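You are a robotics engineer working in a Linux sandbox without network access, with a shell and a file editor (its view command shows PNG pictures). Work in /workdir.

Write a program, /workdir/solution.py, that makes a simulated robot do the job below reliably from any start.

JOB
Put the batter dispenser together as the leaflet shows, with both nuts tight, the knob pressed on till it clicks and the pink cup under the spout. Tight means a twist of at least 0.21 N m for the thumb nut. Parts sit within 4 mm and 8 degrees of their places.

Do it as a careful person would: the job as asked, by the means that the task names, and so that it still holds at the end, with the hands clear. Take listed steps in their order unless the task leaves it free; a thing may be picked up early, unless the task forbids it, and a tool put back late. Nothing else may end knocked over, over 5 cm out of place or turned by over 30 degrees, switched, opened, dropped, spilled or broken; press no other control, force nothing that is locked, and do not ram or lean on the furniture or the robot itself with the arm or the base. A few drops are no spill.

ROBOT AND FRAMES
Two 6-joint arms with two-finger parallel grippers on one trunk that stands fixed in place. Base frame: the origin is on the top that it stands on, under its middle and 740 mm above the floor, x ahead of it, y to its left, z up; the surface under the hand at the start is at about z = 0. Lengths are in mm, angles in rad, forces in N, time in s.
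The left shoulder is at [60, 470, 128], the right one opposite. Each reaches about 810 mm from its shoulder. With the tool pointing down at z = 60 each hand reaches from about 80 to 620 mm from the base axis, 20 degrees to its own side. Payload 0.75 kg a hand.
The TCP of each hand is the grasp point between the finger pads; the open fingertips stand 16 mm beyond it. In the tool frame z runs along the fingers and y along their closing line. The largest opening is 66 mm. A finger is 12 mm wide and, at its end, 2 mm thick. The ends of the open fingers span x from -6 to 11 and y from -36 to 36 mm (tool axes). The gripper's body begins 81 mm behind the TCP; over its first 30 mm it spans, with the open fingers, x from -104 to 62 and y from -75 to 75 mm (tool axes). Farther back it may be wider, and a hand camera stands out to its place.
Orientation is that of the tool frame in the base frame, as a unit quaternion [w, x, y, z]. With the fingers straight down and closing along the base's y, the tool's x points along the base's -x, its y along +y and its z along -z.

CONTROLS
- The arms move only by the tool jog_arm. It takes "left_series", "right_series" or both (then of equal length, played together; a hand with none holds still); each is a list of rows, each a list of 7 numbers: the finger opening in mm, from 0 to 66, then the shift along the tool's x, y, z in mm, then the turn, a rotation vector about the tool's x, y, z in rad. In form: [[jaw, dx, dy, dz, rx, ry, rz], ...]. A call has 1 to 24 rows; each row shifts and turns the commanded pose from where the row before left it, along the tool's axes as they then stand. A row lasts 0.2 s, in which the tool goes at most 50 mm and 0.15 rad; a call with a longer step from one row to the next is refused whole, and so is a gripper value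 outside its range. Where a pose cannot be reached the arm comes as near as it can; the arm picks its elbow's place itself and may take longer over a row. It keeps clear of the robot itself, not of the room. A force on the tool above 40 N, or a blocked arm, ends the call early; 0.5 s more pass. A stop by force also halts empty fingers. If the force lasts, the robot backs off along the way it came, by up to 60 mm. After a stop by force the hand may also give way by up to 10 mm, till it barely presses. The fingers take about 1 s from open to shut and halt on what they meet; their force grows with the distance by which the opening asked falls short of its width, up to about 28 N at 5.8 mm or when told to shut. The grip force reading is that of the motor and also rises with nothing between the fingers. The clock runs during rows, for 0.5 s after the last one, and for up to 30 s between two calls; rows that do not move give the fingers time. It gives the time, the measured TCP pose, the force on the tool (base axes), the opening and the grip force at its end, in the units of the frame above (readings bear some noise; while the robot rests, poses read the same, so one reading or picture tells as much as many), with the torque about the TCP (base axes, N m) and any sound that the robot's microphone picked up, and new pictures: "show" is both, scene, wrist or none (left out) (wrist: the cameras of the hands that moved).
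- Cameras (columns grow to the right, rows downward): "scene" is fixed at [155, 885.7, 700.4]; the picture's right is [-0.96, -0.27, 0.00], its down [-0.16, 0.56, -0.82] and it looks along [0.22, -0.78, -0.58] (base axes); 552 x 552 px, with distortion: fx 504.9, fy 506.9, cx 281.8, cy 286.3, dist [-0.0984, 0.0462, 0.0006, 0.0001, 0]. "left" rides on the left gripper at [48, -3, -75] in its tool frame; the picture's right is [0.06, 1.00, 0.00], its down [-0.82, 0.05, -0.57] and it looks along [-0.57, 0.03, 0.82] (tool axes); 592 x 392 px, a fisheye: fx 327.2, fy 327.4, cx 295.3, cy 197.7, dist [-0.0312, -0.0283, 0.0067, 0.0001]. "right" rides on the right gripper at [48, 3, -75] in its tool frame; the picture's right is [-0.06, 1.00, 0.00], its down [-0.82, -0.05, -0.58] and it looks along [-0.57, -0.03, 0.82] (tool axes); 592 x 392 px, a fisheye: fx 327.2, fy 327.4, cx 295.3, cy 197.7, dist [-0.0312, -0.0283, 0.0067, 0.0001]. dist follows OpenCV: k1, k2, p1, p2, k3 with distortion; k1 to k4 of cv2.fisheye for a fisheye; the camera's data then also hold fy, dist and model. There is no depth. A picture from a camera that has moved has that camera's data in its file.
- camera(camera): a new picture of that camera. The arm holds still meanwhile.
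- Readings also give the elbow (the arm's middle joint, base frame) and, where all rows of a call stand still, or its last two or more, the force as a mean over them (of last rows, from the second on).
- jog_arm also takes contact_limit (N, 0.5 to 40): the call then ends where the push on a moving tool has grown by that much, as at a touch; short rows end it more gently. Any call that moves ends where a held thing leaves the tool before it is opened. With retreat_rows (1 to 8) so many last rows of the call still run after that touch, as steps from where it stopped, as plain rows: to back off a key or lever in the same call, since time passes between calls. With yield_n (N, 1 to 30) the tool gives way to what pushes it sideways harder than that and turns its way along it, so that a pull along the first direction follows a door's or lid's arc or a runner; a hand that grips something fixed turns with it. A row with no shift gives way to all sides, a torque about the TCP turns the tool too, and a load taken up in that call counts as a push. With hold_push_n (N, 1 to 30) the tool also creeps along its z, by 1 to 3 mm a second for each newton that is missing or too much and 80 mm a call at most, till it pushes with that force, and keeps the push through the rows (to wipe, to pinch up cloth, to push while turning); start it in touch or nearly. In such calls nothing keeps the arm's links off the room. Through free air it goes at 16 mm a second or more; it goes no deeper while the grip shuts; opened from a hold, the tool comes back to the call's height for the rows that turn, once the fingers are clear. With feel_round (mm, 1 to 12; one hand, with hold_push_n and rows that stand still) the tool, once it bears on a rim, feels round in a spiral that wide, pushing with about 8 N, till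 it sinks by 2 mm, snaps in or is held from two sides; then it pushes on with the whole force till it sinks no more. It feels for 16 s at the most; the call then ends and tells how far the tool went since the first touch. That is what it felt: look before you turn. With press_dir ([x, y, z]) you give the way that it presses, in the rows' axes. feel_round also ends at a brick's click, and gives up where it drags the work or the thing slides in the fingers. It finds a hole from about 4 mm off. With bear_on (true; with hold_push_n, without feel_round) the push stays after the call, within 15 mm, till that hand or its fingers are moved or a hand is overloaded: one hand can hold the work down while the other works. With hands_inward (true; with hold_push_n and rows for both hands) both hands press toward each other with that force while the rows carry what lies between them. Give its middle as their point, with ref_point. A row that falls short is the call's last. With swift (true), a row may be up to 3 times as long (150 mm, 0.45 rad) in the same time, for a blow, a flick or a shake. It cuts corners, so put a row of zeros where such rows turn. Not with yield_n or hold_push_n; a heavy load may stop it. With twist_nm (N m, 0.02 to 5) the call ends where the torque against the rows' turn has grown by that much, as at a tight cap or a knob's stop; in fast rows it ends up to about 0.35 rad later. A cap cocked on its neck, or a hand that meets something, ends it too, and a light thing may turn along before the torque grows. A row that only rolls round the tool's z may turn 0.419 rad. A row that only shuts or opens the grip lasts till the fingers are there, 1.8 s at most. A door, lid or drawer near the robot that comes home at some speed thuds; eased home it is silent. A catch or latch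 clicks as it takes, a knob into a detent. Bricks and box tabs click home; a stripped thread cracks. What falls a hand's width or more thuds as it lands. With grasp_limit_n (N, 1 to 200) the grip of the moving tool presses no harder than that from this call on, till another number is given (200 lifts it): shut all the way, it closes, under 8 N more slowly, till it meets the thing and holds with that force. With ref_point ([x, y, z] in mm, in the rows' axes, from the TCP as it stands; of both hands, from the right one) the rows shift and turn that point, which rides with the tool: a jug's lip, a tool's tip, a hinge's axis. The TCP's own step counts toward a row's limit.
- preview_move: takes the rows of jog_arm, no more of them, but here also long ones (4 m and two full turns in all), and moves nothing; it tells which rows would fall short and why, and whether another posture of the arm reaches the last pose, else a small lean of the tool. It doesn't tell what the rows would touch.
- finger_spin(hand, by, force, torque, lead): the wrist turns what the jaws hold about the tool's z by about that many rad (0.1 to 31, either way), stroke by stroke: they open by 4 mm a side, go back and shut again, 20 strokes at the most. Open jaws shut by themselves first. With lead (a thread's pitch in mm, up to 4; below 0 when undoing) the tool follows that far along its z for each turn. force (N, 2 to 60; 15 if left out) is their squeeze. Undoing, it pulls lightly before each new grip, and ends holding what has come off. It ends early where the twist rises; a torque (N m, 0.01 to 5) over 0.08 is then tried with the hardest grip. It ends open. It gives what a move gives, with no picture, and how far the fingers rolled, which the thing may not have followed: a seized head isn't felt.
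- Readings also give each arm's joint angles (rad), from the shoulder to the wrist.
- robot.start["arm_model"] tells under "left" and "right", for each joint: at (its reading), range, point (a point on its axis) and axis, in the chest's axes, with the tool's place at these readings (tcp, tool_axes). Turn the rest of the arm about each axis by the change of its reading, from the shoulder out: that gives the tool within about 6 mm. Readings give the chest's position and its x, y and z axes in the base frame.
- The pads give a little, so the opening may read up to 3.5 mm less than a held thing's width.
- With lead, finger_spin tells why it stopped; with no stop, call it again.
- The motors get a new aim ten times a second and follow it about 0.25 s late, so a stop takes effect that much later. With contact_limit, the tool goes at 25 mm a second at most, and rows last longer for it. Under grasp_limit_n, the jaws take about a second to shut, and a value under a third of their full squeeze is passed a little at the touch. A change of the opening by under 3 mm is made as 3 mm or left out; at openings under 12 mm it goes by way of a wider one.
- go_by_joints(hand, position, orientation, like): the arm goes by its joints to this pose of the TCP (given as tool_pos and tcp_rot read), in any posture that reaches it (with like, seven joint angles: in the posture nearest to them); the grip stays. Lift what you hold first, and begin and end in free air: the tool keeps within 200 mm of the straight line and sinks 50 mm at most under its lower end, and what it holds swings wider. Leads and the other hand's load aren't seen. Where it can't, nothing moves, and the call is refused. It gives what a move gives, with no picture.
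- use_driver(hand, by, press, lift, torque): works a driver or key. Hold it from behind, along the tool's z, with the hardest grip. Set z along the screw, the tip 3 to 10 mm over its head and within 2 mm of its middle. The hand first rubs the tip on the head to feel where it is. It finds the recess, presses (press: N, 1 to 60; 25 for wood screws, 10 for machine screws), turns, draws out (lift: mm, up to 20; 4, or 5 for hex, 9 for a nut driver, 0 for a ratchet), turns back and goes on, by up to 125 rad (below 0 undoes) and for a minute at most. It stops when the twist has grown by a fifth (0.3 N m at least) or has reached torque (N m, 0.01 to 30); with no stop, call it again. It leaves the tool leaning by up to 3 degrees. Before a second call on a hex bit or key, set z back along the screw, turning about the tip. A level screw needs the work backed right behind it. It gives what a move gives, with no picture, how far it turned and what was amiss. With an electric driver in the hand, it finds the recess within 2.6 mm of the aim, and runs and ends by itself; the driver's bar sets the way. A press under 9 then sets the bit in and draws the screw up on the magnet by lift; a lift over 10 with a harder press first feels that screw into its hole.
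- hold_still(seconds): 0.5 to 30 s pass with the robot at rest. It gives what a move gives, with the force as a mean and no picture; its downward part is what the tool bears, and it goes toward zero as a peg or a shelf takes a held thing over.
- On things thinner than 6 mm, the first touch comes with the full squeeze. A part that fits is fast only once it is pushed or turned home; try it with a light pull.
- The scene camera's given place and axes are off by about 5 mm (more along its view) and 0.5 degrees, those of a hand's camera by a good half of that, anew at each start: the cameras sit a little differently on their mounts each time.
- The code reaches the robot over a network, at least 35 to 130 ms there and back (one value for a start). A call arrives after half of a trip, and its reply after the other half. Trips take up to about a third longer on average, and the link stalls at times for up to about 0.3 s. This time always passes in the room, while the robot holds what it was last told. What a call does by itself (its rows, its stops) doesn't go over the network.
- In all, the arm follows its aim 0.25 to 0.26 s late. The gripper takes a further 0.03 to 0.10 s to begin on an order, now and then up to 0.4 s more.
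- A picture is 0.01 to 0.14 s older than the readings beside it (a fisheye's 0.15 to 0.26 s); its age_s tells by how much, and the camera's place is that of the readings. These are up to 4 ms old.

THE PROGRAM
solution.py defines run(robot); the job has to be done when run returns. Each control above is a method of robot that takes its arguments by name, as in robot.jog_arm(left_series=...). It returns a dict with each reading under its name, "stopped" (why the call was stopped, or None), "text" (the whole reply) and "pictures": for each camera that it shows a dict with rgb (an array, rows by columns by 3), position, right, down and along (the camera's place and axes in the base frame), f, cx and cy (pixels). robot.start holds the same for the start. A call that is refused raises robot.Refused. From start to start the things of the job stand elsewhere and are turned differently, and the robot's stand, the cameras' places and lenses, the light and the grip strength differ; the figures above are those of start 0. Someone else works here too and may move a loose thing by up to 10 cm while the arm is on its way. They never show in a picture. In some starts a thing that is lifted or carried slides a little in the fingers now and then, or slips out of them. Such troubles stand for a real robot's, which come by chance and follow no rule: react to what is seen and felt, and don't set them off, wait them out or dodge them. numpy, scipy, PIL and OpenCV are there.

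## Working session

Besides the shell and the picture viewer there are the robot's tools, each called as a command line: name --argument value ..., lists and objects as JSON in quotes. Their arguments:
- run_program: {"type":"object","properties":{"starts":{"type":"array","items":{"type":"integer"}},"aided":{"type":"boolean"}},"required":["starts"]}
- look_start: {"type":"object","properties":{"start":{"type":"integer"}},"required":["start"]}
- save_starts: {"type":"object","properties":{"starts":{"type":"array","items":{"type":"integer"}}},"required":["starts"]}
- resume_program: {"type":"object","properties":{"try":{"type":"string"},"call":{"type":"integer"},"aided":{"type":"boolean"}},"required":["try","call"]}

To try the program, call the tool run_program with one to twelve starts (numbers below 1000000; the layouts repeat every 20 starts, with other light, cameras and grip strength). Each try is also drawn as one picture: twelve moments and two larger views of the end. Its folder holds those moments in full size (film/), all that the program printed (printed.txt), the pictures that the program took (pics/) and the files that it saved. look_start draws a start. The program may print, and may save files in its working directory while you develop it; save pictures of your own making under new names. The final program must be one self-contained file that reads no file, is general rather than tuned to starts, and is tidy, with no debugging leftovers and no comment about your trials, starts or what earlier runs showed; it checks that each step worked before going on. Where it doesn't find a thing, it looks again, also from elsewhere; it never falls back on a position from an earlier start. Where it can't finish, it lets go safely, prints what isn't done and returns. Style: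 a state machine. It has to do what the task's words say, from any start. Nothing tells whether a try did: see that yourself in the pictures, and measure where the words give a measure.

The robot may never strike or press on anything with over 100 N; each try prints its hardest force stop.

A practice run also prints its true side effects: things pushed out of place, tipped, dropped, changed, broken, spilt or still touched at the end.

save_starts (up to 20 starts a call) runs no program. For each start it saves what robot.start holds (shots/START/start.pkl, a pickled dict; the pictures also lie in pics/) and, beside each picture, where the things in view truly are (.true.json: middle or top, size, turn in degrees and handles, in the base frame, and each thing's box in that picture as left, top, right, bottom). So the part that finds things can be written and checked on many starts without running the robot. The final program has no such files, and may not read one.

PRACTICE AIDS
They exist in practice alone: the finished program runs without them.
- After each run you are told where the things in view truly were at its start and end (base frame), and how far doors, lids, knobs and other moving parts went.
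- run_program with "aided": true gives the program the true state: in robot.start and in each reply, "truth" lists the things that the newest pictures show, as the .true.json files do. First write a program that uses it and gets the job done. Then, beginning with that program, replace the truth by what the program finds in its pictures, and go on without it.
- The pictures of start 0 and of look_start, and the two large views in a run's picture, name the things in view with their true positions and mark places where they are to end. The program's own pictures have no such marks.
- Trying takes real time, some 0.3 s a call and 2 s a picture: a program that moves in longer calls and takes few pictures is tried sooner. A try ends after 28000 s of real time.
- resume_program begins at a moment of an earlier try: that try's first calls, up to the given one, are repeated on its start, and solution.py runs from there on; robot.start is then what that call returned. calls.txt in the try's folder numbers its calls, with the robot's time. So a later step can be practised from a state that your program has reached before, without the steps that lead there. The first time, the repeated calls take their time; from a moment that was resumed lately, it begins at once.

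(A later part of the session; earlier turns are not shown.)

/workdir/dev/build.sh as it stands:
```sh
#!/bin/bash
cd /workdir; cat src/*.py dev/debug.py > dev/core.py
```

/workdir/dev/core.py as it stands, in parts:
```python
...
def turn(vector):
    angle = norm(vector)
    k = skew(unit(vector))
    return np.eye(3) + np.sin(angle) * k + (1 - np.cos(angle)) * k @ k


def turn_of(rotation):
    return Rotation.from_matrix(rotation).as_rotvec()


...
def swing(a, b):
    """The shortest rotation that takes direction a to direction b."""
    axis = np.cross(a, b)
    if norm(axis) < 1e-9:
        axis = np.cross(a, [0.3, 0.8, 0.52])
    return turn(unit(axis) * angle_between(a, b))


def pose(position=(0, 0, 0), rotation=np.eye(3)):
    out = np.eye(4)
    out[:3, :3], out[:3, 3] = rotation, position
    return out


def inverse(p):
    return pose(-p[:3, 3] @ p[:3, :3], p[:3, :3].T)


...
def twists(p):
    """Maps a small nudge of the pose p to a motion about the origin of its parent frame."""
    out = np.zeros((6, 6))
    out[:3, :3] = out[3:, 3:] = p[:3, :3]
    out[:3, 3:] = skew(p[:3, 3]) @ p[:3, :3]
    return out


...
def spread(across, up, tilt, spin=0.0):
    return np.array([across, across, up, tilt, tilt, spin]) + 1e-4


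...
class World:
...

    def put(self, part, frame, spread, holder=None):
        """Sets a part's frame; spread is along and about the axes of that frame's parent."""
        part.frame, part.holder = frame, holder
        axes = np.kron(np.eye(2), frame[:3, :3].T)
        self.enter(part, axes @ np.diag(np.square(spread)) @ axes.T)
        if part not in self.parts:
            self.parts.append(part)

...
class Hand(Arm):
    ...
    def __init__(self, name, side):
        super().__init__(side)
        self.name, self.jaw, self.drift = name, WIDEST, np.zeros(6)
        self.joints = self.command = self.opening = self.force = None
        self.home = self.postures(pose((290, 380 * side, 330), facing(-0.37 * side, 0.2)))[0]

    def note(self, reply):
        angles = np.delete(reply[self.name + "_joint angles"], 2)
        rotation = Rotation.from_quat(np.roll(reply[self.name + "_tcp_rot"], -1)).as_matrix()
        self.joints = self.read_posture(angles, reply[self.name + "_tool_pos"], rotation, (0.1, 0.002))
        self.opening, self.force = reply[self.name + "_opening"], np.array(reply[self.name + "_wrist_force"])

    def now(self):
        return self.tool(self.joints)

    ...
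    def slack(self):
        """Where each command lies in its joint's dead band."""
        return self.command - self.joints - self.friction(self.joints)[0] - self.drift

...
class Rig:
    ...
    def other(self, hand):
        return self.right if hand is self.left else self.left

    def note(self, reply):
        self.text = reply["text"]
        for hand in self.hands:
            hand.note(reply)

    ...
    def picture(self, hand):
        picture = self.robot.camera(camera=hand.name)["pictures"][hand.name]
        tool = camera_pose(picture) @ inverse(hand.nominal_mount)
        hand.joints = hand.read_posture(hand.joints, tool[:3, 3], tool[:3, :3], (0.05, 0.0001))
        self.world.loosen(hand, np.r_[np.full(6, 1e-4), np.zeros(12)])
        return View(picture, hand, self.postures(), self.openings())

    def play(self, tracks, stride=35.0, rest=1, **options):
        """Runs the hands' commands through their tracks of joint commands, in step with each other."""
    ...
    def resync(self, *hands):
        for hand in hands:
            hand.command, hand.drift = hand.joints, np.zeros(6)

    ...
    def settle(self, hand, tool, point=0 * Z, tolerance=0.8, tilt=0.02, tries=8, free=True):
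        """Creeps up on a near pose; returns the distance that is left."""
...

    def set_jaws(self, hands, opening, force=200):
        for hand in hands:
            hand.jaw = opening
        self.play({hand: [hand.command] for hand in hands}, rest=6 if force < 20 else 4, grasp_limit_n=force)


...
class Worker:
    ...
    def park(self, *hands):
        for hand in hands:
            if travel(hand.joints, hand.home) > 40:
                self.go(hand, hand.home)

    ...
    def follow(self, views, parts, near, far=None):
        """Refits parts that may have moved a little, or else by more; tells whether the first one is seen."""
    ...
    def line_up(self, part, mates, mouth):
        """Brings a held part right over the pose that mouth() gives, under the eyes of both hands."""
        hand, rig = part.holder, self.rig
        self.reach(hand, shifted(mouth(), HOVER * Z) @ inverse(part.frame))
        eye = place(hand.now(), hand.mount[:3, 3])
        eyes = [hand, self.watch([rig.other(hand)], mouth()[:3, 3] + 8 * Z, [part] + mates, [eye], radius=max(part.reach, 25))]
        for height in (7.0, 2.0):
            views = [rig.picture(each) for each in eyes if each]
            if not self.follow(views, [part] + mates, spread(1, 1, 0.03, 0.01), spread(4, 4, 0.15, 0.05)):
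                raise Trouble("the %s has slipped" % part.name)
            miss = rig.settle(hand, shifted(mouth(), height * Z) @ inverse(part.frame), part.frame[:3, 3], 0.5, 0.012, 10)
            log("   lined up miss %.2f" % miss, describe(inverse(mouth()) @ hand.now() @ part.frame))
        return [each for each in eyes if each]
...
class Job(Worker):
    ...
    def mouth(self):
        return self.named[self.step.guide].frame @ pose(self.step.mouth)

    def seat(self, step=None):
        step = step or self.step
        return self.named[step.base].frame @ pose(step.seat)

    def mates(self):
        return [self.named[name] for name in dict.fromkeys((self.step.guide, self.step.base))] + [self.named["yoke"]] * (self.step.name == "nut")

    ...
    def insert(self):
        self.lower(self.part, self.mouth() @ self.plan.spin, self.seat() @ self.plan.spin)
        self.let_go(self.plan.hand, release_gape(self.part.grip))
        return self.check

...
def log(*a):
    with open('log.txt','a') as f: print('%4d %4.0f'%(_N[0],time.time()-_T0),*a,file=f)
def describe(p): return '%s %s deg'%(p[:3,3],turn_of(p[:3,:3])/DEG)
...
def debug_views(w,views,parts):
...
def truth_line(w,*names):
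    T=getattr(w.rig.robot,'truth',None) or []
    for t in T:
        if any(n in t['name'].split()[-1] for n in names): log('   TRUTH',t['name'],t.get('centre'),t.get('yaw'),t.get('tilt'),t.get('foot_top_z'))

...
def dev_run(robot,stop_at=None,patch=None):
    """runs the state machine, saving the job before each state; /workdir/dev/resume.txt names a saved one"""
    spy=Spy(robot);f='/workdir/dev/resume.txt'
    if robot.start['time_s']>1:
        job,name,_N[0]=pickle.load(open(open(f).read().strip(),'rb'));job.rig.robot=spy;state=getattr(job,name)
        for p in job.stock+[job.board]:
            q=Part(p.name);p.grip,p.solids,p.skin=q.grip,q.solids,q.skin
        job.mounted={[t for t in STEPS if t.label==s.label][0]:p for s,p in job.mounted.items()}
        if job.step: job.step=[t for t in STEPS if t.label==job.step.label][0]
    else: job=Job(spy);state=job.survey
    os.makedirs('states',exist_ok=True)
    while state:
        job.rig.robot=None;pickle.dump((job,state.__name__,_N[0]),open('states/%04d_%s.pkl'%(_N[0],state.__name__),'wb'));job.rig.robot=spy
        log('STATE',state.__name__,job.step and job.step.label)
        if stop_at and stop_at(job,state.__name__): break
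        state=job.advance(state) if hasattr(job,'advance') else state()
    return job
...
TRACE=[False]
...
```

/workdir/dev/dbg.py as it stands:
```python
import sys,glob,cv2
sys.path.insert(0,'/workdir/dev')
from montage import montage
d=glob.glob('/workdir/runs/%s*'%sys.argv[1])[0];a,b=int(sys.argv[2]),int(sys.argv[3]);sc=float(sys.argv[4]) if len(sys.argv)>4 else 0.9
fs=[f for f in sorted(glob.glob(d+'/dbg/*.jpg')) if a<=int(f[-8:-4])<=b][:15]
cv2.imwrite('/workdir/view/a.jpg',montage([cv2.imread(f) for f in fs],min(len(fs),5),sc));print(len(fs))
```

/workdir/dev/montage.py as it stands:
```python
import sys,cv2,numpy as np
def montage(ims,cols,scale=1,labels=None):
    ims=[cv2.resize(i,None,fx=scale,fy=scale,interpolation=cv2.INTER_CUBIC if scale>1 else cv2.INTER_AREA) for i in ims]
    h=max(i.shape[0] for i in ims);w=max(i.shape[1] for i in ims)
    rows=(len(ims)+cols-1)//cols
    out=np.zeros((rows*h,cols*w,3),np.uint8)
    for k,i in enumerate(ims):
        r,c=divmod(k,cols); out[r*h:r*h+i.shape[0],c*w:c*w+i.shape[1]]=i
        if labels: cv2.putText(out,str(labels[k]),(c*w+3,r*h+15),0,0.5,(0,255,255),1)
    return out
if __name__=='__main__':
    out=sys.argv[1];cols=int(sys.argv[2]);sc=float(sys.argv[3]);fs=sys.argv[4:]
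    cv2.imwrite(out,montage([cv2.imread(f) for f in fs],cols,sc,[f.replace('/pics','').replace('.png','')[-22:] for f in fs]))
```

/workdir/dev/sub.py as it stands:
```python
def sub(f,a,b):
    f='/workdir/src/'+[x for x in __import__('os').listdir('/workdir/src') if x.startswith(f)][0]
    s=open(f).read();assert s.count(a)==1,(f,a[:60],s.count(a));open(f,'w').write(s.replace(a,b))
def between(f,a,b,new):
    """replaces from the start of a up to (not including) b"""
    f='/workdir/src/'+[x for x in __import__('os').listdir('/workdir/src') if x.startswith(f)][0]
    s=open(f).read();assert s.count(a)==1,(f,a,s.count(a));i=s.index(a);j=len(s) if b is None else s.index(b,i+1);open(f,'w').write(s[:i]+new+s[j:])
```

```bash
cd /workdir; d=$(ls -d runs/016*); echo $d; grep -v bonus $d/log.txt | cut -c1-190; tail -5 $d/printed.txt; python3 dev/dbg.py 016 150 300 0.9
```

```text
runs/016_start34
 106   31 STATE approach yoke on the posts
 110   38    follow yoke 5 0.53 874 [82. 28. 86. 74.]
 110   38    follow yoke 24 0.75 877 [77. 72. 88. 85.]
 111   39        want [ -3.2  30.1 -25.8   7.3  37.5 -33.3] cmd [ -5.4  30.  -29.    7.4  37.8 -33.3] got [ -2.   28.8 -28.1   6.8  34.2 -34. ] slack [ 0.6 17.5 -1.9  3.9  3.1 -5. ] play [ 2
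 112   40        want [-1.   0.   5.7  0.   0.   0. ] cmd [-1.   0.  17.4  0.   0.  -0. ] got [-0.   4.3  6.  -0.1  4.3 -0.1] slack [-2.7 19.5 -6.5  4.2  4.  -4. ] play [ 2.  19.5  6.5]
 113   40        want [-1.  -2.6 -4.4  0.   0.   0. ] cmd [ -1.  -33.4 -15.3  -0.   -0.   -0. ] got [-1.2 -0.  -7.2  2.   1.8  0. ] slack [-3.6 15.2  5.7  4.3 -0.3 -3.9] play [ 2.  19.5  6.5
 113   40    lined up miss 0.48 [ 0.3 -0.2  6.4] [-0.1  0.1 -0.1] deg
 115   42    follow yoke 5 0.82 872 [82. 81. 84. 87.]
 116   43        want [-1.9  4.9  5.7  0.   0.   0. ] cmd [-1.9 39.2 14.6  0.   0.1 -0. ] got [-1.2  8.4 -0.  -0.7  1.7 -0.1] slack [ -4.5 -18.7  -3.7   3.6  -2.3  -4.1] play [ 2.  19.5  6.5
 117   44        want [-0.4 -2.6  4.2  0.   0.   0. ] cmd [ -0.4 -35.4   4.2   0.    0.   -0. ] got [-1.5 -0.4  8.2  2.2 -1.6 -0.1] slack [-4.9 17.3 10.9  4.3 -4.  -4. ] play [ 2.  19.5  6.5
 118   44        want [  1.5 -15.3  20.1  -3.1 -22.   -4.9] cmd [  6.6 -15.1  20.1  -8.5 -22.9  -4.9] got [  2.3  -9.2  15.5  -8.8 -17.4  -2.9] slack [ -3.5 -17.8   6.6   2.1  -2.4  -3.9] pl
 119   45        want [ 1.6 -3.3  0.1  0.   0.   0. ] cmd [ 2.1 -3.2  0.1 -0.  -0.  -0. ] got [ 0.  -5.9  5.2  1.5 -5.3 -4.1] slack [  1.  -20.4   6.5  -2.3  -4.   -5.5] play [ 2.  19.4  6.5
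 119   45    lined up miss 0.46 [0.  0.5 1.9] [ 0.2  0.1 -0.1] deg
 119   45 STATE insert yoke on the posts
 119   45      lower h 22.9 push 0.0 off [ 0.5 -0. ] [ 2.1 -6.8  0.2]
 120   46        want [0.8 2.4 2.  0.  0.  0. ] cmd [ 0.8 36.5  3.5  0.   0.  -0. ] got [ 4.5  0.7  1.8 -3.8  2.5  2.1] slack [  3.1 -18.6   3.6  -3.8   1.4  -1.4] play [ 2.  19.4  6.5]
 120   46      lower h 21.9 push -0.0 off [-1.3  0.2] [ 0.1  3.4 -2.6]
 121   46        want [-2.1  5.  -1.9  0.   0.   0. ] cmd [ -3.1   5.  -12.4   0.    0.   -0. ] got [ -0.1   7.  -10.9   0.    4.1   0. ] slack [-0.6 17.3  5.3  0.1 -1.2 -3.4] play [ 2.  19.
 121   46      lower h 21.8 push -0.1 off [-0.7 -1.3] [-2.4  6.5 -2.8]
 122   47        want [-2.   0.4  5.   0.   0.   0. ] cmd [-2.   0.6  6.4  0.   0.  -0. ] got [-1.8  0.4  0.9 -0.1 -3.3 -0. ] slack [-3.6 15.3  3.8  0.  -5.3 -3.4] play [ 2.  19.5  6.5]
 122   47      lower h 21.5 push 1.0 off [ 0.4 -1.4] [-0.8  1.1  1.8]
 123   47        want [-0.2  0.   7.5  0.   0.   0. ] cmd [-0.2  0.   7.5  0.   0.  -0. ] got [-1.1  0.4  3.6  2.4 -2.6 -0.1] slack [-3.9 15.6  9.3  0.1 -1.9 -3.4] play [ 2.  19.5  6.5]
 123   47      lower h 20.1 push 2.4 off [ 0.4 -1.3] [-0.6 -2.2  6.5]
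 124   48        want [-0.1  0.   7.   0.   0.   0. ] cmd [-0.1  0.   7.   0.   0.  -0. ] got [-0.1 -0.2  1.6  0.  -0.3 -1.9] slack [-3.  15.3 13.2 -2.3  0.7 -3.3] play [ 2.  19.5  6.5]
 124   48      lower h 19.6 push 4.4 off [ 0.4 -1.1] [-0.4  1.   3. ]
 125   49        want [-0.   0.   6.3  0.   0.   0. ] cmd [-0.   0.   6.3  0.   0.  -0. ] got [-2.3  0.8 17.3  1.5 -0.1 -2. ] slack [-3.  15.5 18.6 -2.3  1.1 -1.4] play [ 2.  19.5  6.5]
 125   49      lower h 13.0 push 0.4 off [0.1 2.1] [-1.5  1.9 -1. ]
 126   50        want [ 1.6 14.  -6.1  0.   0.   0. ] cmd [  3.9  14.8 -18.9   0.    0.   -0. ] got [  1.4   5.9 -12.2  -1.8   5.5   2. ] slack [-0.7 14.7  7.6 -3.8  1.1  0.5] play [ 2.  19.
 126   50      lower h 13.9 push 2.2 off [0.3 0.7] [-3.  11.6 -1.9]
 127   51        want [1.  8.9 0.  0.  0.  0. ] cmd [ 1.   8.9  0.   0.   0.  -0. ] got [ 1.1  6.  -0.9 -3.7  2.7 -2. ] slack [ 1.8 23.7  0.9 -2.  -4.3 -1.5] play [ 2.  19.5  6.4]
 127   51      lower h 10.9 push 3.6 off [0.5 0.7] [-2.9 10.7  1.5]
 128   52        want [1.3 8.5 0.  0.  0.  0. ] cmd [ 1.3  8.5  0.   0.   0.  -0. ] got [ 0.1  2.2  0.4 -0.7  0.2  0. ] slack [ 1.7 26.5  1.8  1.6 -7.   0.5] play [ 2.  19.6  6.4]
 128   52      lower h 9.6 push 7.0 off [0.6 0.7] [-1.1  8.1  5.1]
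 130   54 STATE check yoke on the posts
 132   55    follow yoke 5 0.32 914 [37. 28. 94. 85.]
 132   56    follow yoke 24 0.9 906 [96. 85. 96. 87.]
 132   56 check True [ 0.7 -0.  -0.3] tilt 0.3
 132   56    TRUTH dispenser stand [281.0, -22.0, 103.0] -90.0 0 [12.0, 193.0]
 132   56    TRUTH funnel yoke [281.0, -22.0, 176.0] -90.0 0 [172.0, 180.0]
 132   56 STATE next_step yoke on the posts
 137   61 STATE choose_grasp first nut tight
 137   62 plan left 0.27 pitch 0 None
 137   62 STATE pick first nut tight
 141   65    follow nut 5 0.62 149 [62.]
 141   65    follow nut 24 0.63 149 [63.]
 142   66        want [ 1.3 23.9  3.3  0.   0.   0. ] cmd [ 1.3 23.9  3.4  0.   0.2 -0. ] got [ 2.9 20.   8.  -0.1 -4.4  3.9] slack [ 2.  18.2  6.9  3.8 -3.8  4.2] play [ 2.  18.5  6.1]
 143   66        want [ -3.    7.8  35.6   3.4 -60.4  -2.7] cmd [ -5.4   7.9  35.7   3.5 -64.4  -6.2] got [ -0.3   7.7  33.5  -0.1 -59.5   0.1] slack [ 0.8 18.5  4.8  3.9  0.7  0.3] play [ 2
 144   67    follow nut 5 0.51 172 [51.]
 144   67    follow nut 24 0.5 172 [50.]
 145   67        want [-2.7 18.2 -1.8  0.   0.   0. ] cmd [ -2.7  18.2 -14.1   0.    0.1  -0. ] got [-2.4 17.2  1.4  0.3 -9.2  0.7] slack [-5.1 17.9  7.6  7.6 -4.2 -5.3] play [ 2.  18.5  6. 
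 146   67        want [ -1.8   6.7  23.7   3.6 -37.7  -3.6] cmd [ -1.8   6.7  36.5   3.7 -46.   -3.6] got [ -7.2   6.2  22.8   6.  -31.6 -10.9] slack [-4.7 18.5 -8.   7.4  5.  -6. ] play [ 2
 147   68        want [ 4.4 16.3 -7.7  0.   0.   0. ] cmd [  6.9  16.3 -18.4   0.    0.   -0. ] got [ 4.3 13.5 -5.3 -0.2 -7.   2. ] slack [-0.9 18.7  6.   4.5 -4.  -3.5] play [ 2.  18.5  5.9
 148   70        want [0.1 0.  2.8 0.  0.  0. ] cmd [ 0.1  0.  14.2  0.   0.  -0. ] got [ 0.7 -0.   0.5 -1.7 -1.6  2. ] slack [ 1.8 18.5 -6.6  4.7  3.1 -5.5] play [ 2.  18.5  5.9]
 149   72        want [0.2 0.  3.4 0.  0.  0. ] cmd [ 0.2  0.   3.4  0.   0.  -0. ] got [ 0.  -0.2  0.8 -0.  -1.1  0. ] slack [ 1.3 18.6  7.   6.4  4.7 -7.5] play [ 2.  18.5  5.9]
 150   73        want [0.2 0.  3.5 0.  0.  0. ] cmd [ 0.2  0.   3.5  0.   0.  -0. ] got [ 0.  -1.5  1.9 -0.  -2.3  0. ] slack [ 1.4 18.8  9.4  6.4  5.8 -7.5] play [ 2.  18.5  5.9]
 151   75        want [0.2 0.  3.2 0.  0.  0. ] cmd [ 0.2  0.   3.2  0.   0.  -0. ] got [ 0.6 -0.8  1.6 -1.7 -1.9  1. ] slack [ 1.6 20.3 10.1  6.5  8.1 -7.5] play [ 2.  18.5  5.9]
 152   76        want [0.2 0.  3.  0.  0.  0. ] cmd [ 0.6  0.   3.   0.   0.  -0. ] got [ -0.4  -0.5   0.8   1.8  -0.  -12. ] slack [ 1.2 21.1 11.   8.1 10.1 -8.5] play [ 2.  18.5  5.9]
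 153   78    grip miss 0.8 opening 30.1
 155   80    follow nut 5 0.69 131 [69.]
 155   81    follow nut 24 0.78 130 [78.]
 155   81    in hand [-0.7  1.2 -0.4] [ 1.4  2.7 -0.4] deg
 155   81 STATE approach first nut tight
 159   86    follow nut 5 0.81 163 [82. 75. 93. 73. 97. 79.]
 160   87        want [ -3.3  -2.5  39.   12.6 -27.1  -4.5] cmd [ -6.1  -2.4  40.1  19.2 -27.1  -4.5] got [ -0.6  -2.6  40.8  15.8 -27.3  -4.1] slack [  1.2 -15.9   4.   -3.4  -3.4  -3.3] pl
 161   87        want [-4.3 -0.  -1.7  0.   0.   0. ] cmd [ -4.3  -0.  -13.1   0.   -0.   -0. ] got [-2.6 -1.  -6.6  1.8 -0.1 -1.9] slack [ -4.2 -16.3   6.3   4.   -4.   -3.8] play [ 2.  18.
 162   88        want [-2.5  0.   4.9  0.   0.   0. ] cmd [-2.5  0.  13.6 -0.   0.  -0. ] got [-8.3 -2.   5.3  4.3 -3.6 -0. ] slack [ -5.  -15.6  -3.6   2.2  -3.9  -1.8] play [ 2.  18.1  6.3
 163   89        want [ 8.2  3.1 -0.6 -9.3  3.9  1.6] cmd [ 11.   31.2 -11.1 -10.5   7.4   6.6] got [  8.9  -0.3   0.1 -13.1   2.2   4.9] slack [ -1.1 -13.5   5.4  -2.1  -0.3  -1.8] play [ 2
 164   90        want [1.1 2.5 0.  0.  0.  0. ] cmd [ 1.1  2.5  0.  -0.   0.  -0. ] got [ 3.3  1.7 -4.2 -1.3  6.1  0.2] slack [ 1.7 18.  -5.7 -4.   4.7  1.6] play [ 2.  18.1  6.3]
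 165   90        want [-1.6  4.4 -0.4  0.   0.   0. ] cmd [-3.4  4.4 -3.9 -0.   0.  -0. ] got [ 0.   2.  -3.3 -0.   1.8 -0. ] slack [ 0.2 18.7 -1.6 -2.7 -1.3  1.4] play [ 2.  18.1  6.3]
 166   91        want [-1.6  3.5  1.3  0.   0.   0. ] cmd [-1.6  3.4  9.7 -0.   0.  -0. ] got [-0.5  7.6  0.3 -0.2  2.4 -0.1] slack [-3.2 20.6 -3.3 -2.7 -3.1  1.4] play [ 2.  18.2  6.3]
 167   92        want [-1.  -2.8  0.   0.   0.   0. ] cmd [ -1.  -34.9  -0.    0.   -0.   -0. ] got [-3.7 -1.6  4.5  1.2 -4.1  0. ] slack [-4.2 17.6  6.1 -2.5 -5.5  1.5] play [ 2.  18.2  6.3
 168   92        want [ 2.1 -3.6 -1.9  0.   0.   0. ] cmd [ 5.4 -3.6 -8.6  0.  -0.  -0. ] got [ 0.7 -3.  -0.8  2.3  0.6 -0.1] slack [ -1.7 -16.1   1.6  -3.6  -1.4   1.5] play [ 2.  18.2  6.3
 168   92    lined up miss 0.45 [-0.2  0.3  6.3] [0.2 0.2 0.2] deg
 170   94    follow nut 5 0.76 161 [79. 61. 91. 65. 98. 85.]
 171   94        want [-0.9  7.6  2.9  0.   0.   0. ] cmd [-4.8 40.4 12.9 -0.   0.1 -0. ] got [-0.1  0.6  4.6 -1.5 -1.8 -0.4] slack [  2.3 -18.2  -5.   -5.8  -2.4   1.1] play [ 2.  18.2  6.3
 172   95        want [ -2.8  -8.7  22.3   5.6 -25.3  -4.4] cmd [ -2.8 -44.6  22.9  13.1 -28.   -9.2] got [ -1.1  -0.4  15.1   8.5 -17.7  -5. ] slack [-2.4 21.4  4.5 -4.2 -0.5  1.5] play [ 2
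 173   96        want [-3.1 -4.   0.5  0.   0.   0. ] cmd [-3.1 -3.9  0.5  0.  -0.  -0. ] got [-4.4 -9.7  7.4  2.3 -7.3 -2. ] slack [ -3.9 -22.6   6.3   2.9  -4.   -3.2] play [ 2.  18.1  6.3
 173   96    lined up miss 0.31 [-0.1  0.2  2.5] [-0.3  0.1 -0. ] deg
 173   96 STATE screw first nut tight
 173   96      lower h 7.5 push 0.0 off [-0.   0.2] [ 2.5 -6.7  1.9]
 174   97        want [0.  4.2 0.3 0.  0.  0. ] cmd [ 0.  36.5  1.7 -0.   0.  -0. ] got [-2.3 -0.   6.9  1.8 -5.  -0.1] slack [ -2.4 -17.9   3.7   0.7   3.4  -1.2] play [ 2.  18.1  6.3]
 174   97      lower h 5.4 push 0.3 off [0.4 0.8] [0.2 0.3 0.9]
 175   98        want [ 1.6  5.1 -1.1  0.   0.   0. ] cmd [ 3.3  5.1 -4.6 -0.   0.  -0. ] got [ 1.6  1.8  0.3 -0.1  0.2  0. ] slack [-0.1 18.6 -1.5 -1.2  8.4 -1.1] play [ 2.  18.1  6.3]
 175   98      lower h 4.6 push 1.8 off [-0.2  0.5] [-1.7  3.5 -0.1]
 176   99        want [ 0.1  5.1 -1.1  0.   0.   0. ] cmd [ 0.1  5.1 -1.1 -0.   0.  -0. ] got [ 0.5  0.8 -0.5 -1.8  0.3 -0.1] slack [ 1.6 22.  -6.4 -1.   8.2 -1.2] play [ 2.  18.1  6.3]
 176   99      lower h 4.3 push 3.5 off [-0.   0.5] [-3.4  4.5  3.4]
 177  100        want [ 0.4  4.9 -0.7  0.   0.   0. ] cmd [ 0.9  4.8 -0.7 -0.   0.  -0. ] got [-0.   4.5 -6.6  0.   8.5  0.1] slack [ 1.2 26.3 -7.   0.8  7.9 -1.1] play [ 2.  18.2  6.3]
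 177  100      lower h 4.3 push 3.9 off [-0.1  0.7] [-3.4  7.7  3.4]
 178  101        want [ 0.4  5.5 -1.6  0.   0.   0. ] cmd [ 0.4  5.4 -5.6 -0.   0.  -0. ] got [-0.2  2.6 -3.3 -0.   3.4 -0. ] slack [ 2.1 26.6 -1.1  0.7 -0.7 -1.2] play [ 2.  18.2  6.3]
 178  101      lower h 4.1 push 5.2 off [-0.   0.6] [-4.7  9.   4.4]
 179  102        want [ 0.6  5.2 -1.2  0.   0.   0. ] cmd [ 0.6  5.2 -2.9 -0.   0.  -0. ] got [ 0.3  2.3 -2.2  0.  -0.2  1.9] slack [ 2.7 29.5 -3.3  0.8 -4.1 -1.2] play [ 2.  18.2  6.3]
 179  102      lower h 3.7 push 6.5 off [0.2 0. ] [-4.4 10.3  5.5]
 180  103        want [0.3 3.5 1.3 0.  0.  0. ] cmd [ 0.3  3.5 10.5 -0.   0.  -0. ] got [ 0.2  1.6 -0.3  0.1  1.3 -2. ] slack [ 3.  32.4 -4.1  0.7 -3.8 -3.1] play [ 2.  18.2  6.3]
 180  103      lower h 3.0 push 7.4 off [0.  0.1] [-4.9 10.2  6.7]
 182  105    follow nut 5 0.65 158 [68. 48. 54. 72. 24. 92.]
 182  105    nut at [-0.1  0.6 -5.5] [ 1.6  2.  -0. ] deg [ 1.1  0.3  1.2 -0.1  1.6 -0. ]
 182  105    TRUTH dispenser stand [282.0, -22.0, 103.0] -90.0 0 [12.0, 193.0]
 182  105    TRUTH thumb nut [119.0, 159.0, 9.0] 144.0 0 [0.0, 17.0]
 182  105    TRUTH thumb nut [282.0, 73.0, 196.0] -27.0 0 [187.0, 204.0]
 182  105 STATE check first nut tight
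8
```

```bash
cd /workdir; cat >> dev/debug.py <<'E'
def dev_load(robot): return dev_run(robot,lambda j,s:True)
E
dev/build.sh; cat > solution.py <<'E'
import sys;sys.path.insert(0,'/workdir/dev')
from core import *
def run(robot):
    job=dev_load(robot);rig=job.rig;hand=job.plan.hand;part=job.part
    for by in (3.0,6.3,12.6,31,31,31):
        r=rig.robot.finger_spin(hand=hand.name,by=by,force=15,lead=1.25,torque=0.25)
        rig.note(r);log(r['text'].replace('\n',' | ')[:900]);log(list(r.keys()))
        log(describe(inverse(job.mouth())@hand.now()@part.frame),hand.joints)
        v=[rig.picture(h) for h in job.eyes];debug_views(job,v,[part]);truth_line(job,'nut','stand','yoke')
E
echo /workdir/runs/016_start34/states/0182_check.pkl > dev/resume.txt; tail -3 runs/016_start34/calls.txt
```

```text
180 323.0 s jog_arm
181 323.1 s camera
182 323.2 s camera
```

resume_program --try "016_start34" --call 182 --aided true

```text
start 34: the program ran to its end; ended at 700 s after 18 calls; force stops 0; side effects: dispenser board is still touched; yoke nut is still touched; picture: runs/017_start34/film.png
truly, at the start (base frame, mm): dispenser stand middle [281.0, -22.0, 103.0], turned -90.0 degrees; small pink cup middle [408.0, -90.0, 27.0], turned -168.0 degrees; funnel yoke middle [301.0, 263.0, 28.0], turned 0.0 degrees; batter funnel middle [450.0, -338.0, 80.0], turned -39.0 degrees; valve rod middle [416.0, -207.0, 105.0], turned -90.0 degrees; valve spring middle [411.0, 16.0, 26.0], turned 103.0 degrees; funnel lid middle [229.0, -250.0, 27.0], turned 28.0 degrees; thumb nut middle [119.0, 159.0, 9.0], turned 144.0 degrees; thumb nut middle [396.0, 153.0, 21.0], turned 5.0 degrees; valve knob middle [349.0, 146.0, 25.0], turned -170.0 degrees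; dispenser board middle [316.0, -22.0, 20.0], turned -90.0 degrees; dispenser leaflet middle [594.0, 285.0, 133.0], turned -89.0 degrees
truly, at the end (base frame, mm): dispenser stand middle [282.0, -22.0, 103.0], turned -90.0 degrees; small pink cup middle [282.0, -21.0, 53.0], turned -150.0 degrees; funnel yoke middle [281.0, -23.0, 176.0], turned -90.0 degrees; batter funnel middle [450.0, -338.0, 80.0], turned -39.0 degrees; valve rod middle [416.0, -207.0, 105.0], turned -90.0 degrees; valve spring middle [411.0, 16.0, 26.0], turned 103.0 degrees; funnel lid middle [229.0, -250.0, 27.0], turned 28.0 degrees; thumb nut middle [119.0, 159.0, 9.0], turned 144.0 degrees; thumb nut middle [281.0, 73.0, 191.0], turned -118.0 degrees; valve knob middle [349.0, 146.0, 25.0], turned -170.0 degrees; dispenser board middle [316.0, -22.0, 20.0], turned -90.0 degrees; dispenser leaflet middle [594.0, 285.0, 133.0], turned -89.0 degrees
```

```bash
cd /workdir; d=$(ls -d runs/017*); echo $d; grep -v bonus $d/log.txt | cut -c1-600; tail -5 $d/printed.txt; python3 dev/dbg.py 017 150 300 0.9
```

```text
runs/017_start34
 182   57 STATE check first nut tight
 183   67   <finger_spin> None fingers rolled: 3.002 | strokes: 3
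 183   67 time_s: 345.5 | left_tool_pos: [282.6, 70.6, 208.2] | left_tcp_rot: [0.011, 0.837, 0.546, 0.032] | left_wrist_force: [-1.5, 3.2, -0.8] | left_mean force: [-1.49, 2.93, -0.62] | left_ft_torque: [0.08, 0.02, 0.02] | left_opening: 66.1 | left_grip_force: 0.1 | left_joint angles: [1.091, 0.333, 0.0, 1.185, -0.068, 1.607, -0.897] | left_elbow: [130.9, 333.0, 392.0] | right_tool_pos: [187.5, -71.7, 285.0] | right_tcp_rot: [0.234, -0.481, 0.835, 0.128] | right_wrist_force: [0.1, -0.9, -0.4] | right_mean force: [0.08, -0.33, 0.17] | right_ft_torque: [-0.02, 0.0, 0.01] | right_opening: 63.7 |
 183   67 ['stopped', 'text', 'time_s', 'left_tool_pos', 'left_tcp_rot', 'left_wrist_force', 'left_mean force', 'left_ft_torque', 'left_opening', 'left_grip_force', 'left_joint angles', 'left_elbow', 'right_tool_pos', 'right_tcp_rot', 'right_wrist_force', 'right_mean force', 'right_ft_torque', 'right_opening', 'right_grip_force', 'right_joint angles', 'right_elbow', 'chest position', 'chest axes', 'fingers rolled', 'strokes', 'truth', 'pictures']
 183   67 [ 0.6 -0.8 -0.9] [   5.7   -3.9 -171.1] deg [ 1.1  0.3  1.2 -0.1  1.6 -0.9]
 185   68    TRUTH dispenser stand [281.0, -22.0, 103.0] -90.0 0 [12.0, 193.0]
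 185   68    TRUTH funnel yoke [282.0, -23.0, 176.0] -90.0 0 [172.0, 180.0]
 185   68    TRUTH thumb nut [119.0, 159.0, 9.0] 144.0 0 [0.0, 17.0]
 185   68    TRUTH thumb nut [282.0, 73.0, 195.0] 160.0 0 [187.0, 204.0]
 186   92   <finger_spin> None fingers rolled: 6.301 | strokes: 4
 186   92 time_s: 401.6 | left_tool_pos: [281.0, 67.1, 205.8] | left_tcp_rot: [0.004, 0.857, 0.513, 0.035] | left_wrist_force: [2.5, -3.8, 1.0] | left_mean force: [2.56, -4.11, 1.57] | left_ft_torque: [0.0, 0.07, 0.03] | left_opening: 65.5 | left_grip_force: 0.1 | left_joint angles: [1.1, 0.353, 0.0, 1.166, -0.07, 1.623, -0.967] | left_elbow: [131.8, 328.1, 389.1] | right_tool_pos: [187.5, -71.5, 284.3] | right_tcp_rot: [0.233, -0.481, 0.836, 0.127] | right_wrist_force: [-0.5, -0.1, -0.3] | right_mean force: [-0.13, -0.26, -0.12] | right_ft_torque: [0.0, 0.02, -0.02] | right_opening: 63.7 | ri
 186   92 ['stopped', 'text', 'time_s', 'left_tool_pos', 'left_tcp_rot', 'left_wrist_force', 'left_mean force', 'left_ft_torque', 'left_opening', 'left_grip_force', 'left_joint angles', 'left_elbow', 'right_tool_pos', 'right_tcp_rot', 'right_wrist_force', 'right_mean force', 'right_ft_torque', 'right_opening', 'right_grip_force', 'right_joint angles', 'right_elbow', 'chest position', 'chest axes', 'fingers rolled', 'strokes', 'truth', 'pictures']
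 186   92 [-2.6  1.  -3.4] [   7.1   -3.9 -175.5] deg [ 1.1  0.4  1.2 -0.1  1.6 -1. ]
 188   93    TRUTH dispenser stand [281.0, -22.0, 103.0] -90.0 0 [12.0, 193.0]
 188   93    TRUTH funnel yoke [282.0, -23.0, 176.0] -90.0 0 [172.0, 180.0]
 188   93    TRUTH thumb nut [119.0, 159.0, 9.0] 144.0 0 [0.0, 17.0]
 188   93    TRUTH thumb nut [282.0, 73.0, 194.0] 156.0 0 [186.0, 203.0]
 189  133   <finger_spin> the arm has no room for the strokes fingers rolled: 2.391 | strokes: 5 | stopped: the arm has no room for the strokes
 189  133 time_s: 487.9 | left_tool_pos: [286.3, 67.9, 195.6] | left_tcp_rot: [-0.001, 0.965, 0.259, 0.037] | left_wrist_force: [0.4, 0.5, 0.2] | left_mean force: [1.0, -0.73, 0.06] | left_ft_torque: [-0.09, -0.06, -0.06] | left_opening: 29.7 | left_grip_force: 12.0 | left_joint angles: [1.091, 0.347, 0.0, 1.204, -0.073, 1.574, -1.527] | left_elbow: [133.0, 330.0, 389.9] | right_tool_pos: [187.6, -71.4, 284.0] | right_tcp_rot: [0.233, -0.481, 0.836, 0.127] | right_wrist_force: [-0.2, -0.7, -0.4] | right_mean force: [0.05, -0.13, -0.13] | right_ft_torque: [0.03, -0.01, 0.0] | right_opening: 63.
 189  133 ['stopped', 'text', 'time_s', 'left_tool_pos', 'left_tcp_rot', 'left_wrist_force', 'left_mean force', 'left_ft_torque', 'left_opening', 'left_grip_force', 'left_joint angles', 'left_elbow', 'right_tool_pos', 'right_tcp_rot', 'right_wrist_force', 'right_mean force', 'right_ft_torque', 'right_opening', 'right_grip_force', 'right_joint angles', 'right_elbow', 'chest position', 'chest axes', 'fingers rolled', 'strokes', 'truth', 'pictures']
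 189  133 [ -2.4  -4.3 -13.4] [ -5.8   5.3 152.5] deg [ 1.1  0.3  1.2 -0.1  1.6 -1.5]
 191  134    TRUTH dispenser stand [285.0, -23.0, 103.0] -92.0 0 [12.0, 193.0]
 191  134    TRUTH funnel yoke [285.0, -23.0, 176.0] -92.0 1 [171.0, 181.0]
 191  134    TRUTH thumb nut [119.0, 159.0, 9.0] 144.0 0 [0.0, 17.0]
 191  134    TRUTH thumb nut [288.0, 72.0, 194.0] 47.0 0 [185.0, 202.0]
 192  160   <finger_spin> None fingers rolled: 4.381 | strokes: 4
 192  160 time_s: 548.4 | left_tool_pos: [290.2, 69.3, 204.4] | left_tcp_rot: [-0.019, 0.963, -0.267, 0.021] | left_wrist_force: [0.4, -1.7, -0.8] | left_mean force: [-0.04, -0.04, -2.82] | left_ft_torque: [-0.01, 0.01, 0.01] | left_opening: 66.1 | left_grip_force: 0.1 | left_joint angles: [1.073, 0.363, 0.0, 1.154, -0.056, 1.623, -2.613] | left_elbow: [136.7, 326.9, 386.8] | right_tool_pos: [187.6, -71.4, 284.0] | right_tcp_rot: [0.233, -0.481, 0.836, 0.127] | right_wrist_force: [-0.7, 0.0, -0.2] | right_mean force: [-0.04, -0.1, 0.01] | right_ft_torque: [-0.03, 0.01, -0.01] | right_opening: 
 192  160 ['stopped', 'text', 'time_s', 'left_tool_pos', 'left_tcp_rot', 'left_wrist_force', 'left_mean force', 'left_ft_torque', 'left_opening', 'left_grip_force', 'left_joint angles', 'left_elbow', 'right_tool_pos', 'right_tcp_rot', 'right_wrist_force', 'right_mean force', 'right_ft_torque', 'right_opening', 'right_grip_force', 'right_joint angles', 'right_elbow', 'chest position', 'chest axes', 'fingers rolled', 'strokes', 'truth', 'pictures']
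 192  160 [-1.  -7.3 -4.7] [-3.3  4.2 91.3] deg [ 1.1  0.4  1.2 -0.1  1.6 -2.6]
 194  161    TRUTH dispenser stand [285.0, -23.0, 103.0] -92.0 0 [12.0, 193.0]
 194  161    TRUTH funnel yoke [285.0, -23.0, 176.0] -92.0 0 [172.0, 180.0]
 194  161    TRUTH thumb nut [119.0, 159.0, 9.0] 144.0 0 [0.0, 17.0]
 194  161    TRUTH thumb nut [288.0, 72.0, 193.0] 152.0 0 [184.0, 201.0]
 195  188   <finger_spin> None fingers rolled: 3.176 | strokes: 4
 195  188 time_s: 617.9 | left_tool_pos: [289.1, 69.0, 197.5] | left_tcp_rot: [-0.022, 0.879, -0.475, 0.021] | left_wrist_force: [1.2, -2.8, 1.3] | left_mean force: [1.2, -2.32, 0.71] | left_ft_torque: [0.05, 0.0, 0.02] | left_opening: 66.1 | left_grip_force: 0.1 | left_joint angles: [1.077, 0.353, 0.0, 1.192, -0.059, 1.587, -3.058] | left_elbow: [135.9, 329.9, 388.8] | right_tool_pos: [187.6, -71.4, 284.0] | right_tcp_rot: [0.233, -0.481, 0.836, 0.127] | right_wrist_force: [-0.6, 0.0, 0.4] | right_mean force: [-0.11, 0.23, -0.03] | right_ft_torque: [0.01, 0.03, -0.01] | right_opening: 63.7 | 
 195  188 ['stopped', 'text', 'time_s', 'left_tool_pos', 'left_tcp_rot', 'left_wrist_force', 'left_mean force', 'left_ft_torque', 'left_opening', 'left_grip_force', 'left_joint angles', 'left_elbow', 'right_tool_pos', 'right_tcp_rot', 'right_wrist_force', 'right_mean force', 'right_ft_torque', 'right_opening', 'right_grip_force', 'right_joint angles', 'right_elbow', 'chest position', 'chest axes', 'fingers rolled', 'strokes', 'truth', 'pictures']
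 195  188 [ -1.1  -6.1 -11.6] [-2.4  4.7 65.6] deg [ 1.1  0.4  1.2 -0.1  1.6 -3.1]
 197  190    TRUTH dispenser stand [285.0, -22.0, 103.0] -92.0 0 [12.0, 193.0]
 197  190    TRUTH funnel yoke [285.0, -23.0, 176.0] -92.0 0 [172.0, 180.0]
 197  190    TRUTH thumb nut [119.0, 159.0, 9.0] 144.0 0 [0.0, 17.0]
 197  190    TRUTH thumb nut [288.0, 73.0, 192.0] -27.0 0 [184.0, 201.0]
 198  231   <finger_spin> the grip shut on nothing fingers rolled: 7.086 | strokes: 4 | stopped: the grip shut on nothing
 198  231 time_s: 700.0 | left_tool_pos: [307.9, 73.0, 196.6] | left_tcp_rot: [0.0, 0.967, 0.252, 0.032] | left_wrist_force: [-1.1, 1.3, 0.3] | left_mean force: [-0.23, 1.23, -0.13] | left_ft_torque: [-0.06, 0.02, 0.01] | left_opening: 0.0 | left_grip_force: 25.7 | left_joint angles: [1.038, 0.374, 0.0, 1.162, -0.063, 1.588, -1.595] | left_elbow: [144.1, 328.0, 385.9] | right_tool_pos: [187.6, -71.4, 284.0] | right_tcp_rot: [0.233, -0.481, 0.836, 0.127] | right_wrist_force: [-0.1, 0.8, -0.4] | right_mean force: [0.14, 0.09, 0.02] | right_ft_torque: [0.0, 0.0, 0.03] | right_opening: 63.7 | righ
 198  231 ['stopped', 'text', 'time_s', 'left_tool_pos', 'left_tcp_rot', 'left_wrist_force', 'left_mean force', 'left_ft_torque', 'left_opening', 'left_grip_force', 'left_joint angles', 'left_elbow', 'right_tool_pos', 'right_tcp_rot', 'right_wrist_force', 'right_mean force', 'right_ft_torque', 'right_opening', 'right_grip_force', 'right_joint angles', 'right_elbow', 'chest position', 'chest axes', 'fingers rolled', 'strokes', 'truth', 'pictures']
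 198  231 [  2.5 -26.1 -12.4] [ -5.2   4.8 151.6] deg [ 1.   0.4  1.2 -0.1  1.6 -1.6]
 200  232    TRUTH dispenser stand [282.0, -22.0, 103.0] -90.0 0 [12.0, 193.0]
 200  232    TRUTH funnel yoke [281.0, -23.0, 176.0] -90.0 0 [172.0, 180.0]
 200  232    TRUTH thumb nut [119.0, 159.0, 9.0] 144.0 0 [0.0, 17.0]
 200  232    TRUTH thumb nut [281.0, 73.0, 191.0] -118.0 0 [182.0, 199.0]
12
```

```bash
cd /workdir/dev
python3 - <<'E'
from sub import *
sub('60',"    def put(self, part, frame, spread, holder=None):",'''    def loosen_together(self, parts, spread):
        """Allows for a common motion of some parts, about the first one's origin and along the world's axes."""
        motion = twists(pose(parts[0].frame[:3, 3])) * spread
        steps = np.vstack([twists(inverse(part.frame @ pose(part.middle))) @ motion for part in parts])
        slots = np.concatenate([self.slots[part] for part in parts])
        self.covariance[np.ix_(slots, slots)] += steps @ steps.T

    def put(self, part, frame, spread, holder=None):''')
sub('70',"    def set_jaws(self, hands, opening, force=200):",'''    def relax(self, hand):
        """Sets each command to the middle of its dead band, so that the hand gives way evenly."""
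        self.play({hand: [hand.command - hand.slack()]})

    def roll(self, hand, angle, step=0.4, **options):
        """Turns the last joint alone, clockwise as the hand sees it; tells whether a twist ended it."""
        count = int(abs(angle) / step) + 1
        rows = [[hand.jaw, 0, 0, 0, 0, 0, angle / count]] * count + [[hand.jaw, 0, 0, 0, 0, 0, 0]] * 2
        reply = self.robot.jog_arm(**{hand.name + "_series": rows}, **options)
        self.note(reply)
        hand.command = hand.command - np.eye(6)[5] * hand.side * angle
        if reply["stopped"]:
            self.resync(hand)
        return bool(reply["stopped"])

    def set_jaws(self, hands, opening, force=200):''')
sub('70',"""np.array(reply[self.name + "_wrist_force"])""","""np.array(reply[self.name + "_wrist_force"])
        self.twist = -rotation[:, 2] @ reply[self.name + "_ft_torque"]""")
sub('70',"self.opening = self.force = None","self.opening = self.force = self.twist = None")
E
./build.sh; cd ..; cat > solution.py <<'E'
import sys;sys.path.insert(0,'/workdir/dev')
from core import *
def run(robot):
    job=dev_load(robot);rig=job.rig;hand=job.plan.hand;part=job.part;W=job.world
    rig.relax(hand);job.park(rig.other(hand));hold=inverse(part.frame)
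    built=[job.stand]+list(job.mounted.values())
    for k in range(9):
        q=hand.joints[5]*hand.side
        stop=rig.roll(hand,q+2.8,0.3,twist_nm=0.1)
        log('stroke',k,stop,'twist %.2f'%hand.twist,hand.joints*1000,hand.force)
        if stop: break
        W.put(part,hand.now()@part.frame,spread(.5,.5,.01,.01));W.loosen_together(built+[part],spread(1.5,0,0,.01))
        rig.set_jaws([hand],45);v=[rig.picture(hand)]
        rig.roll(hand,hand.joints[5]*hand.side-2.8);v.append(rig.picture(hand))
        job.follow(v,[part]+job.mates(),spread(.3,1,.003,.001))
        truth_line(job,'nut','stand')
        off=inverse(job.seat())@part.frame;log('  nut',describe(off))
        axis=job.seat()@pose(off[2,3]*Z)
        tool=axis@pose((0,0,19.5),np.diag([-1.,1,-1]));tool=tool@pose(0*Z,turn(Z*turn_of(tool[:3,:3].T@hand.now()[:3,:3])[2]))
        tool=pose(tool[:3,3],swing(hand.now()[:3,2],-axis[:3,2])@hand.now()[:3,:3])
        log('  hand off',describe(inverse(tool)@hand.now()))
        log('  miss %.2f'%rig.settle(hand,tool,8*Z,0.6,0.015));rig.relax(hand);rig.set_jaws([hand],0,8)
        W.put(part,inverse(hand.now())@axis,spread(.5,.5,.01,.01),hand)
    log('twist %.2f'%hand.twist);rig.set_jaws([hand],0);truth_line(job,'nut','stand')
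    for k in range(14):
        rig.roll(hand,0.03);log('fine',k,'twist %.2f'%hand.twist,'q6 %.0f slack %.0f'%(hand.joints[5]*1000,hand.slack()[5]*1000),hand.force)
        if abs(hand.twist)>0.45: break
    rig.picture(hand);truth_line(job,'nut','stand')
E
```

```text
(no output)
```

resume_program --try "016_start34" --call 182 --aided true

```text
start 34: the program ran to its end; ended at 500 s after 97 calls; force stops 0; side effects: yoke nut is still touched; picture: runs/018_start34/film.png
truly, at the start (base frame, mm): dispenser stand middle [281.0, -22.0, 103.0], turned -90.0 degrees; small pink cup middle [408.0, -90.0, 27.0], turned -168.0 degrees; funnel yoke middle [301.0, 263.0, 28.0], turned 0.0 degrees; batter funnel middle [450.0, -338.0, 80.0], turned -39.0 degrees; valve rod middle [416.0, -207.0, 105.0], turned -90.0 degrees; valve spring middle [411.0, 16.0, 26.0], turned 103.0 degrees; funnel lid middle [229.0, -250.0, 27.0], turned 28.0 degrees; thumb nut middle [119.0, 159.0, 9.0], turned 144.0 degrees; thumb nut middle [396.0, 153.0, 21.0], turned 5.0 degrees; valve knob middle [349.0, 146.0, 25.0], turned -170.0 degrees; dispenser board middle [316.0, -22.0, 20.0], turned -90.0 degrees; dispenser leaflet middle [594.0, 285.0, 133.0], turned -89.0 degrees
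truly, at the end (base frame, mm): dispenser stand middle [282.0, -22.0, 103.0], turned -91.0 degrees; small pink cup middle [283.0, -20.0, 53.0], turned -151.0 degrees; funnel yoke middle [282.0, -22.0, 176.0], turned -91.0 degrees; batter funnel middle [450.0, -338.0, 80.0], turned -39.0 degrees; valve rod middle [416.0, -207.0, 105.0], turned -90.0 degrees; valve spring middle [411.0, 16.0, 26.0], turned 103.0 degrees; funnel lid middle [229.0, -250.0, 27.0], turned 28.0 degrees; thumb nut middle [119.0, 159.0, 9.0], turned 144.0 degrees; thumb nut middle [283.0, 73.0, 188.0], turned -52.0 degrees; valve knob middle [349.0, 146.0, 25.0], turned -170.0 degrees; dispenser board middle [316.0, -22.0, 20.0], turned -90.0 degrees; dispenser leaflet middle [594.0, 285.0, 133.0], turned -89.0 degrees; steamer cloth middle [422.0, -585.0, 27.0], its own corners [[345.0, -532.0, 3.0], [311.0, -637.0, 2.0], [456.0, -657.0, 0.0], [450.0, -447.0, 47.0]], 25% lying open
```

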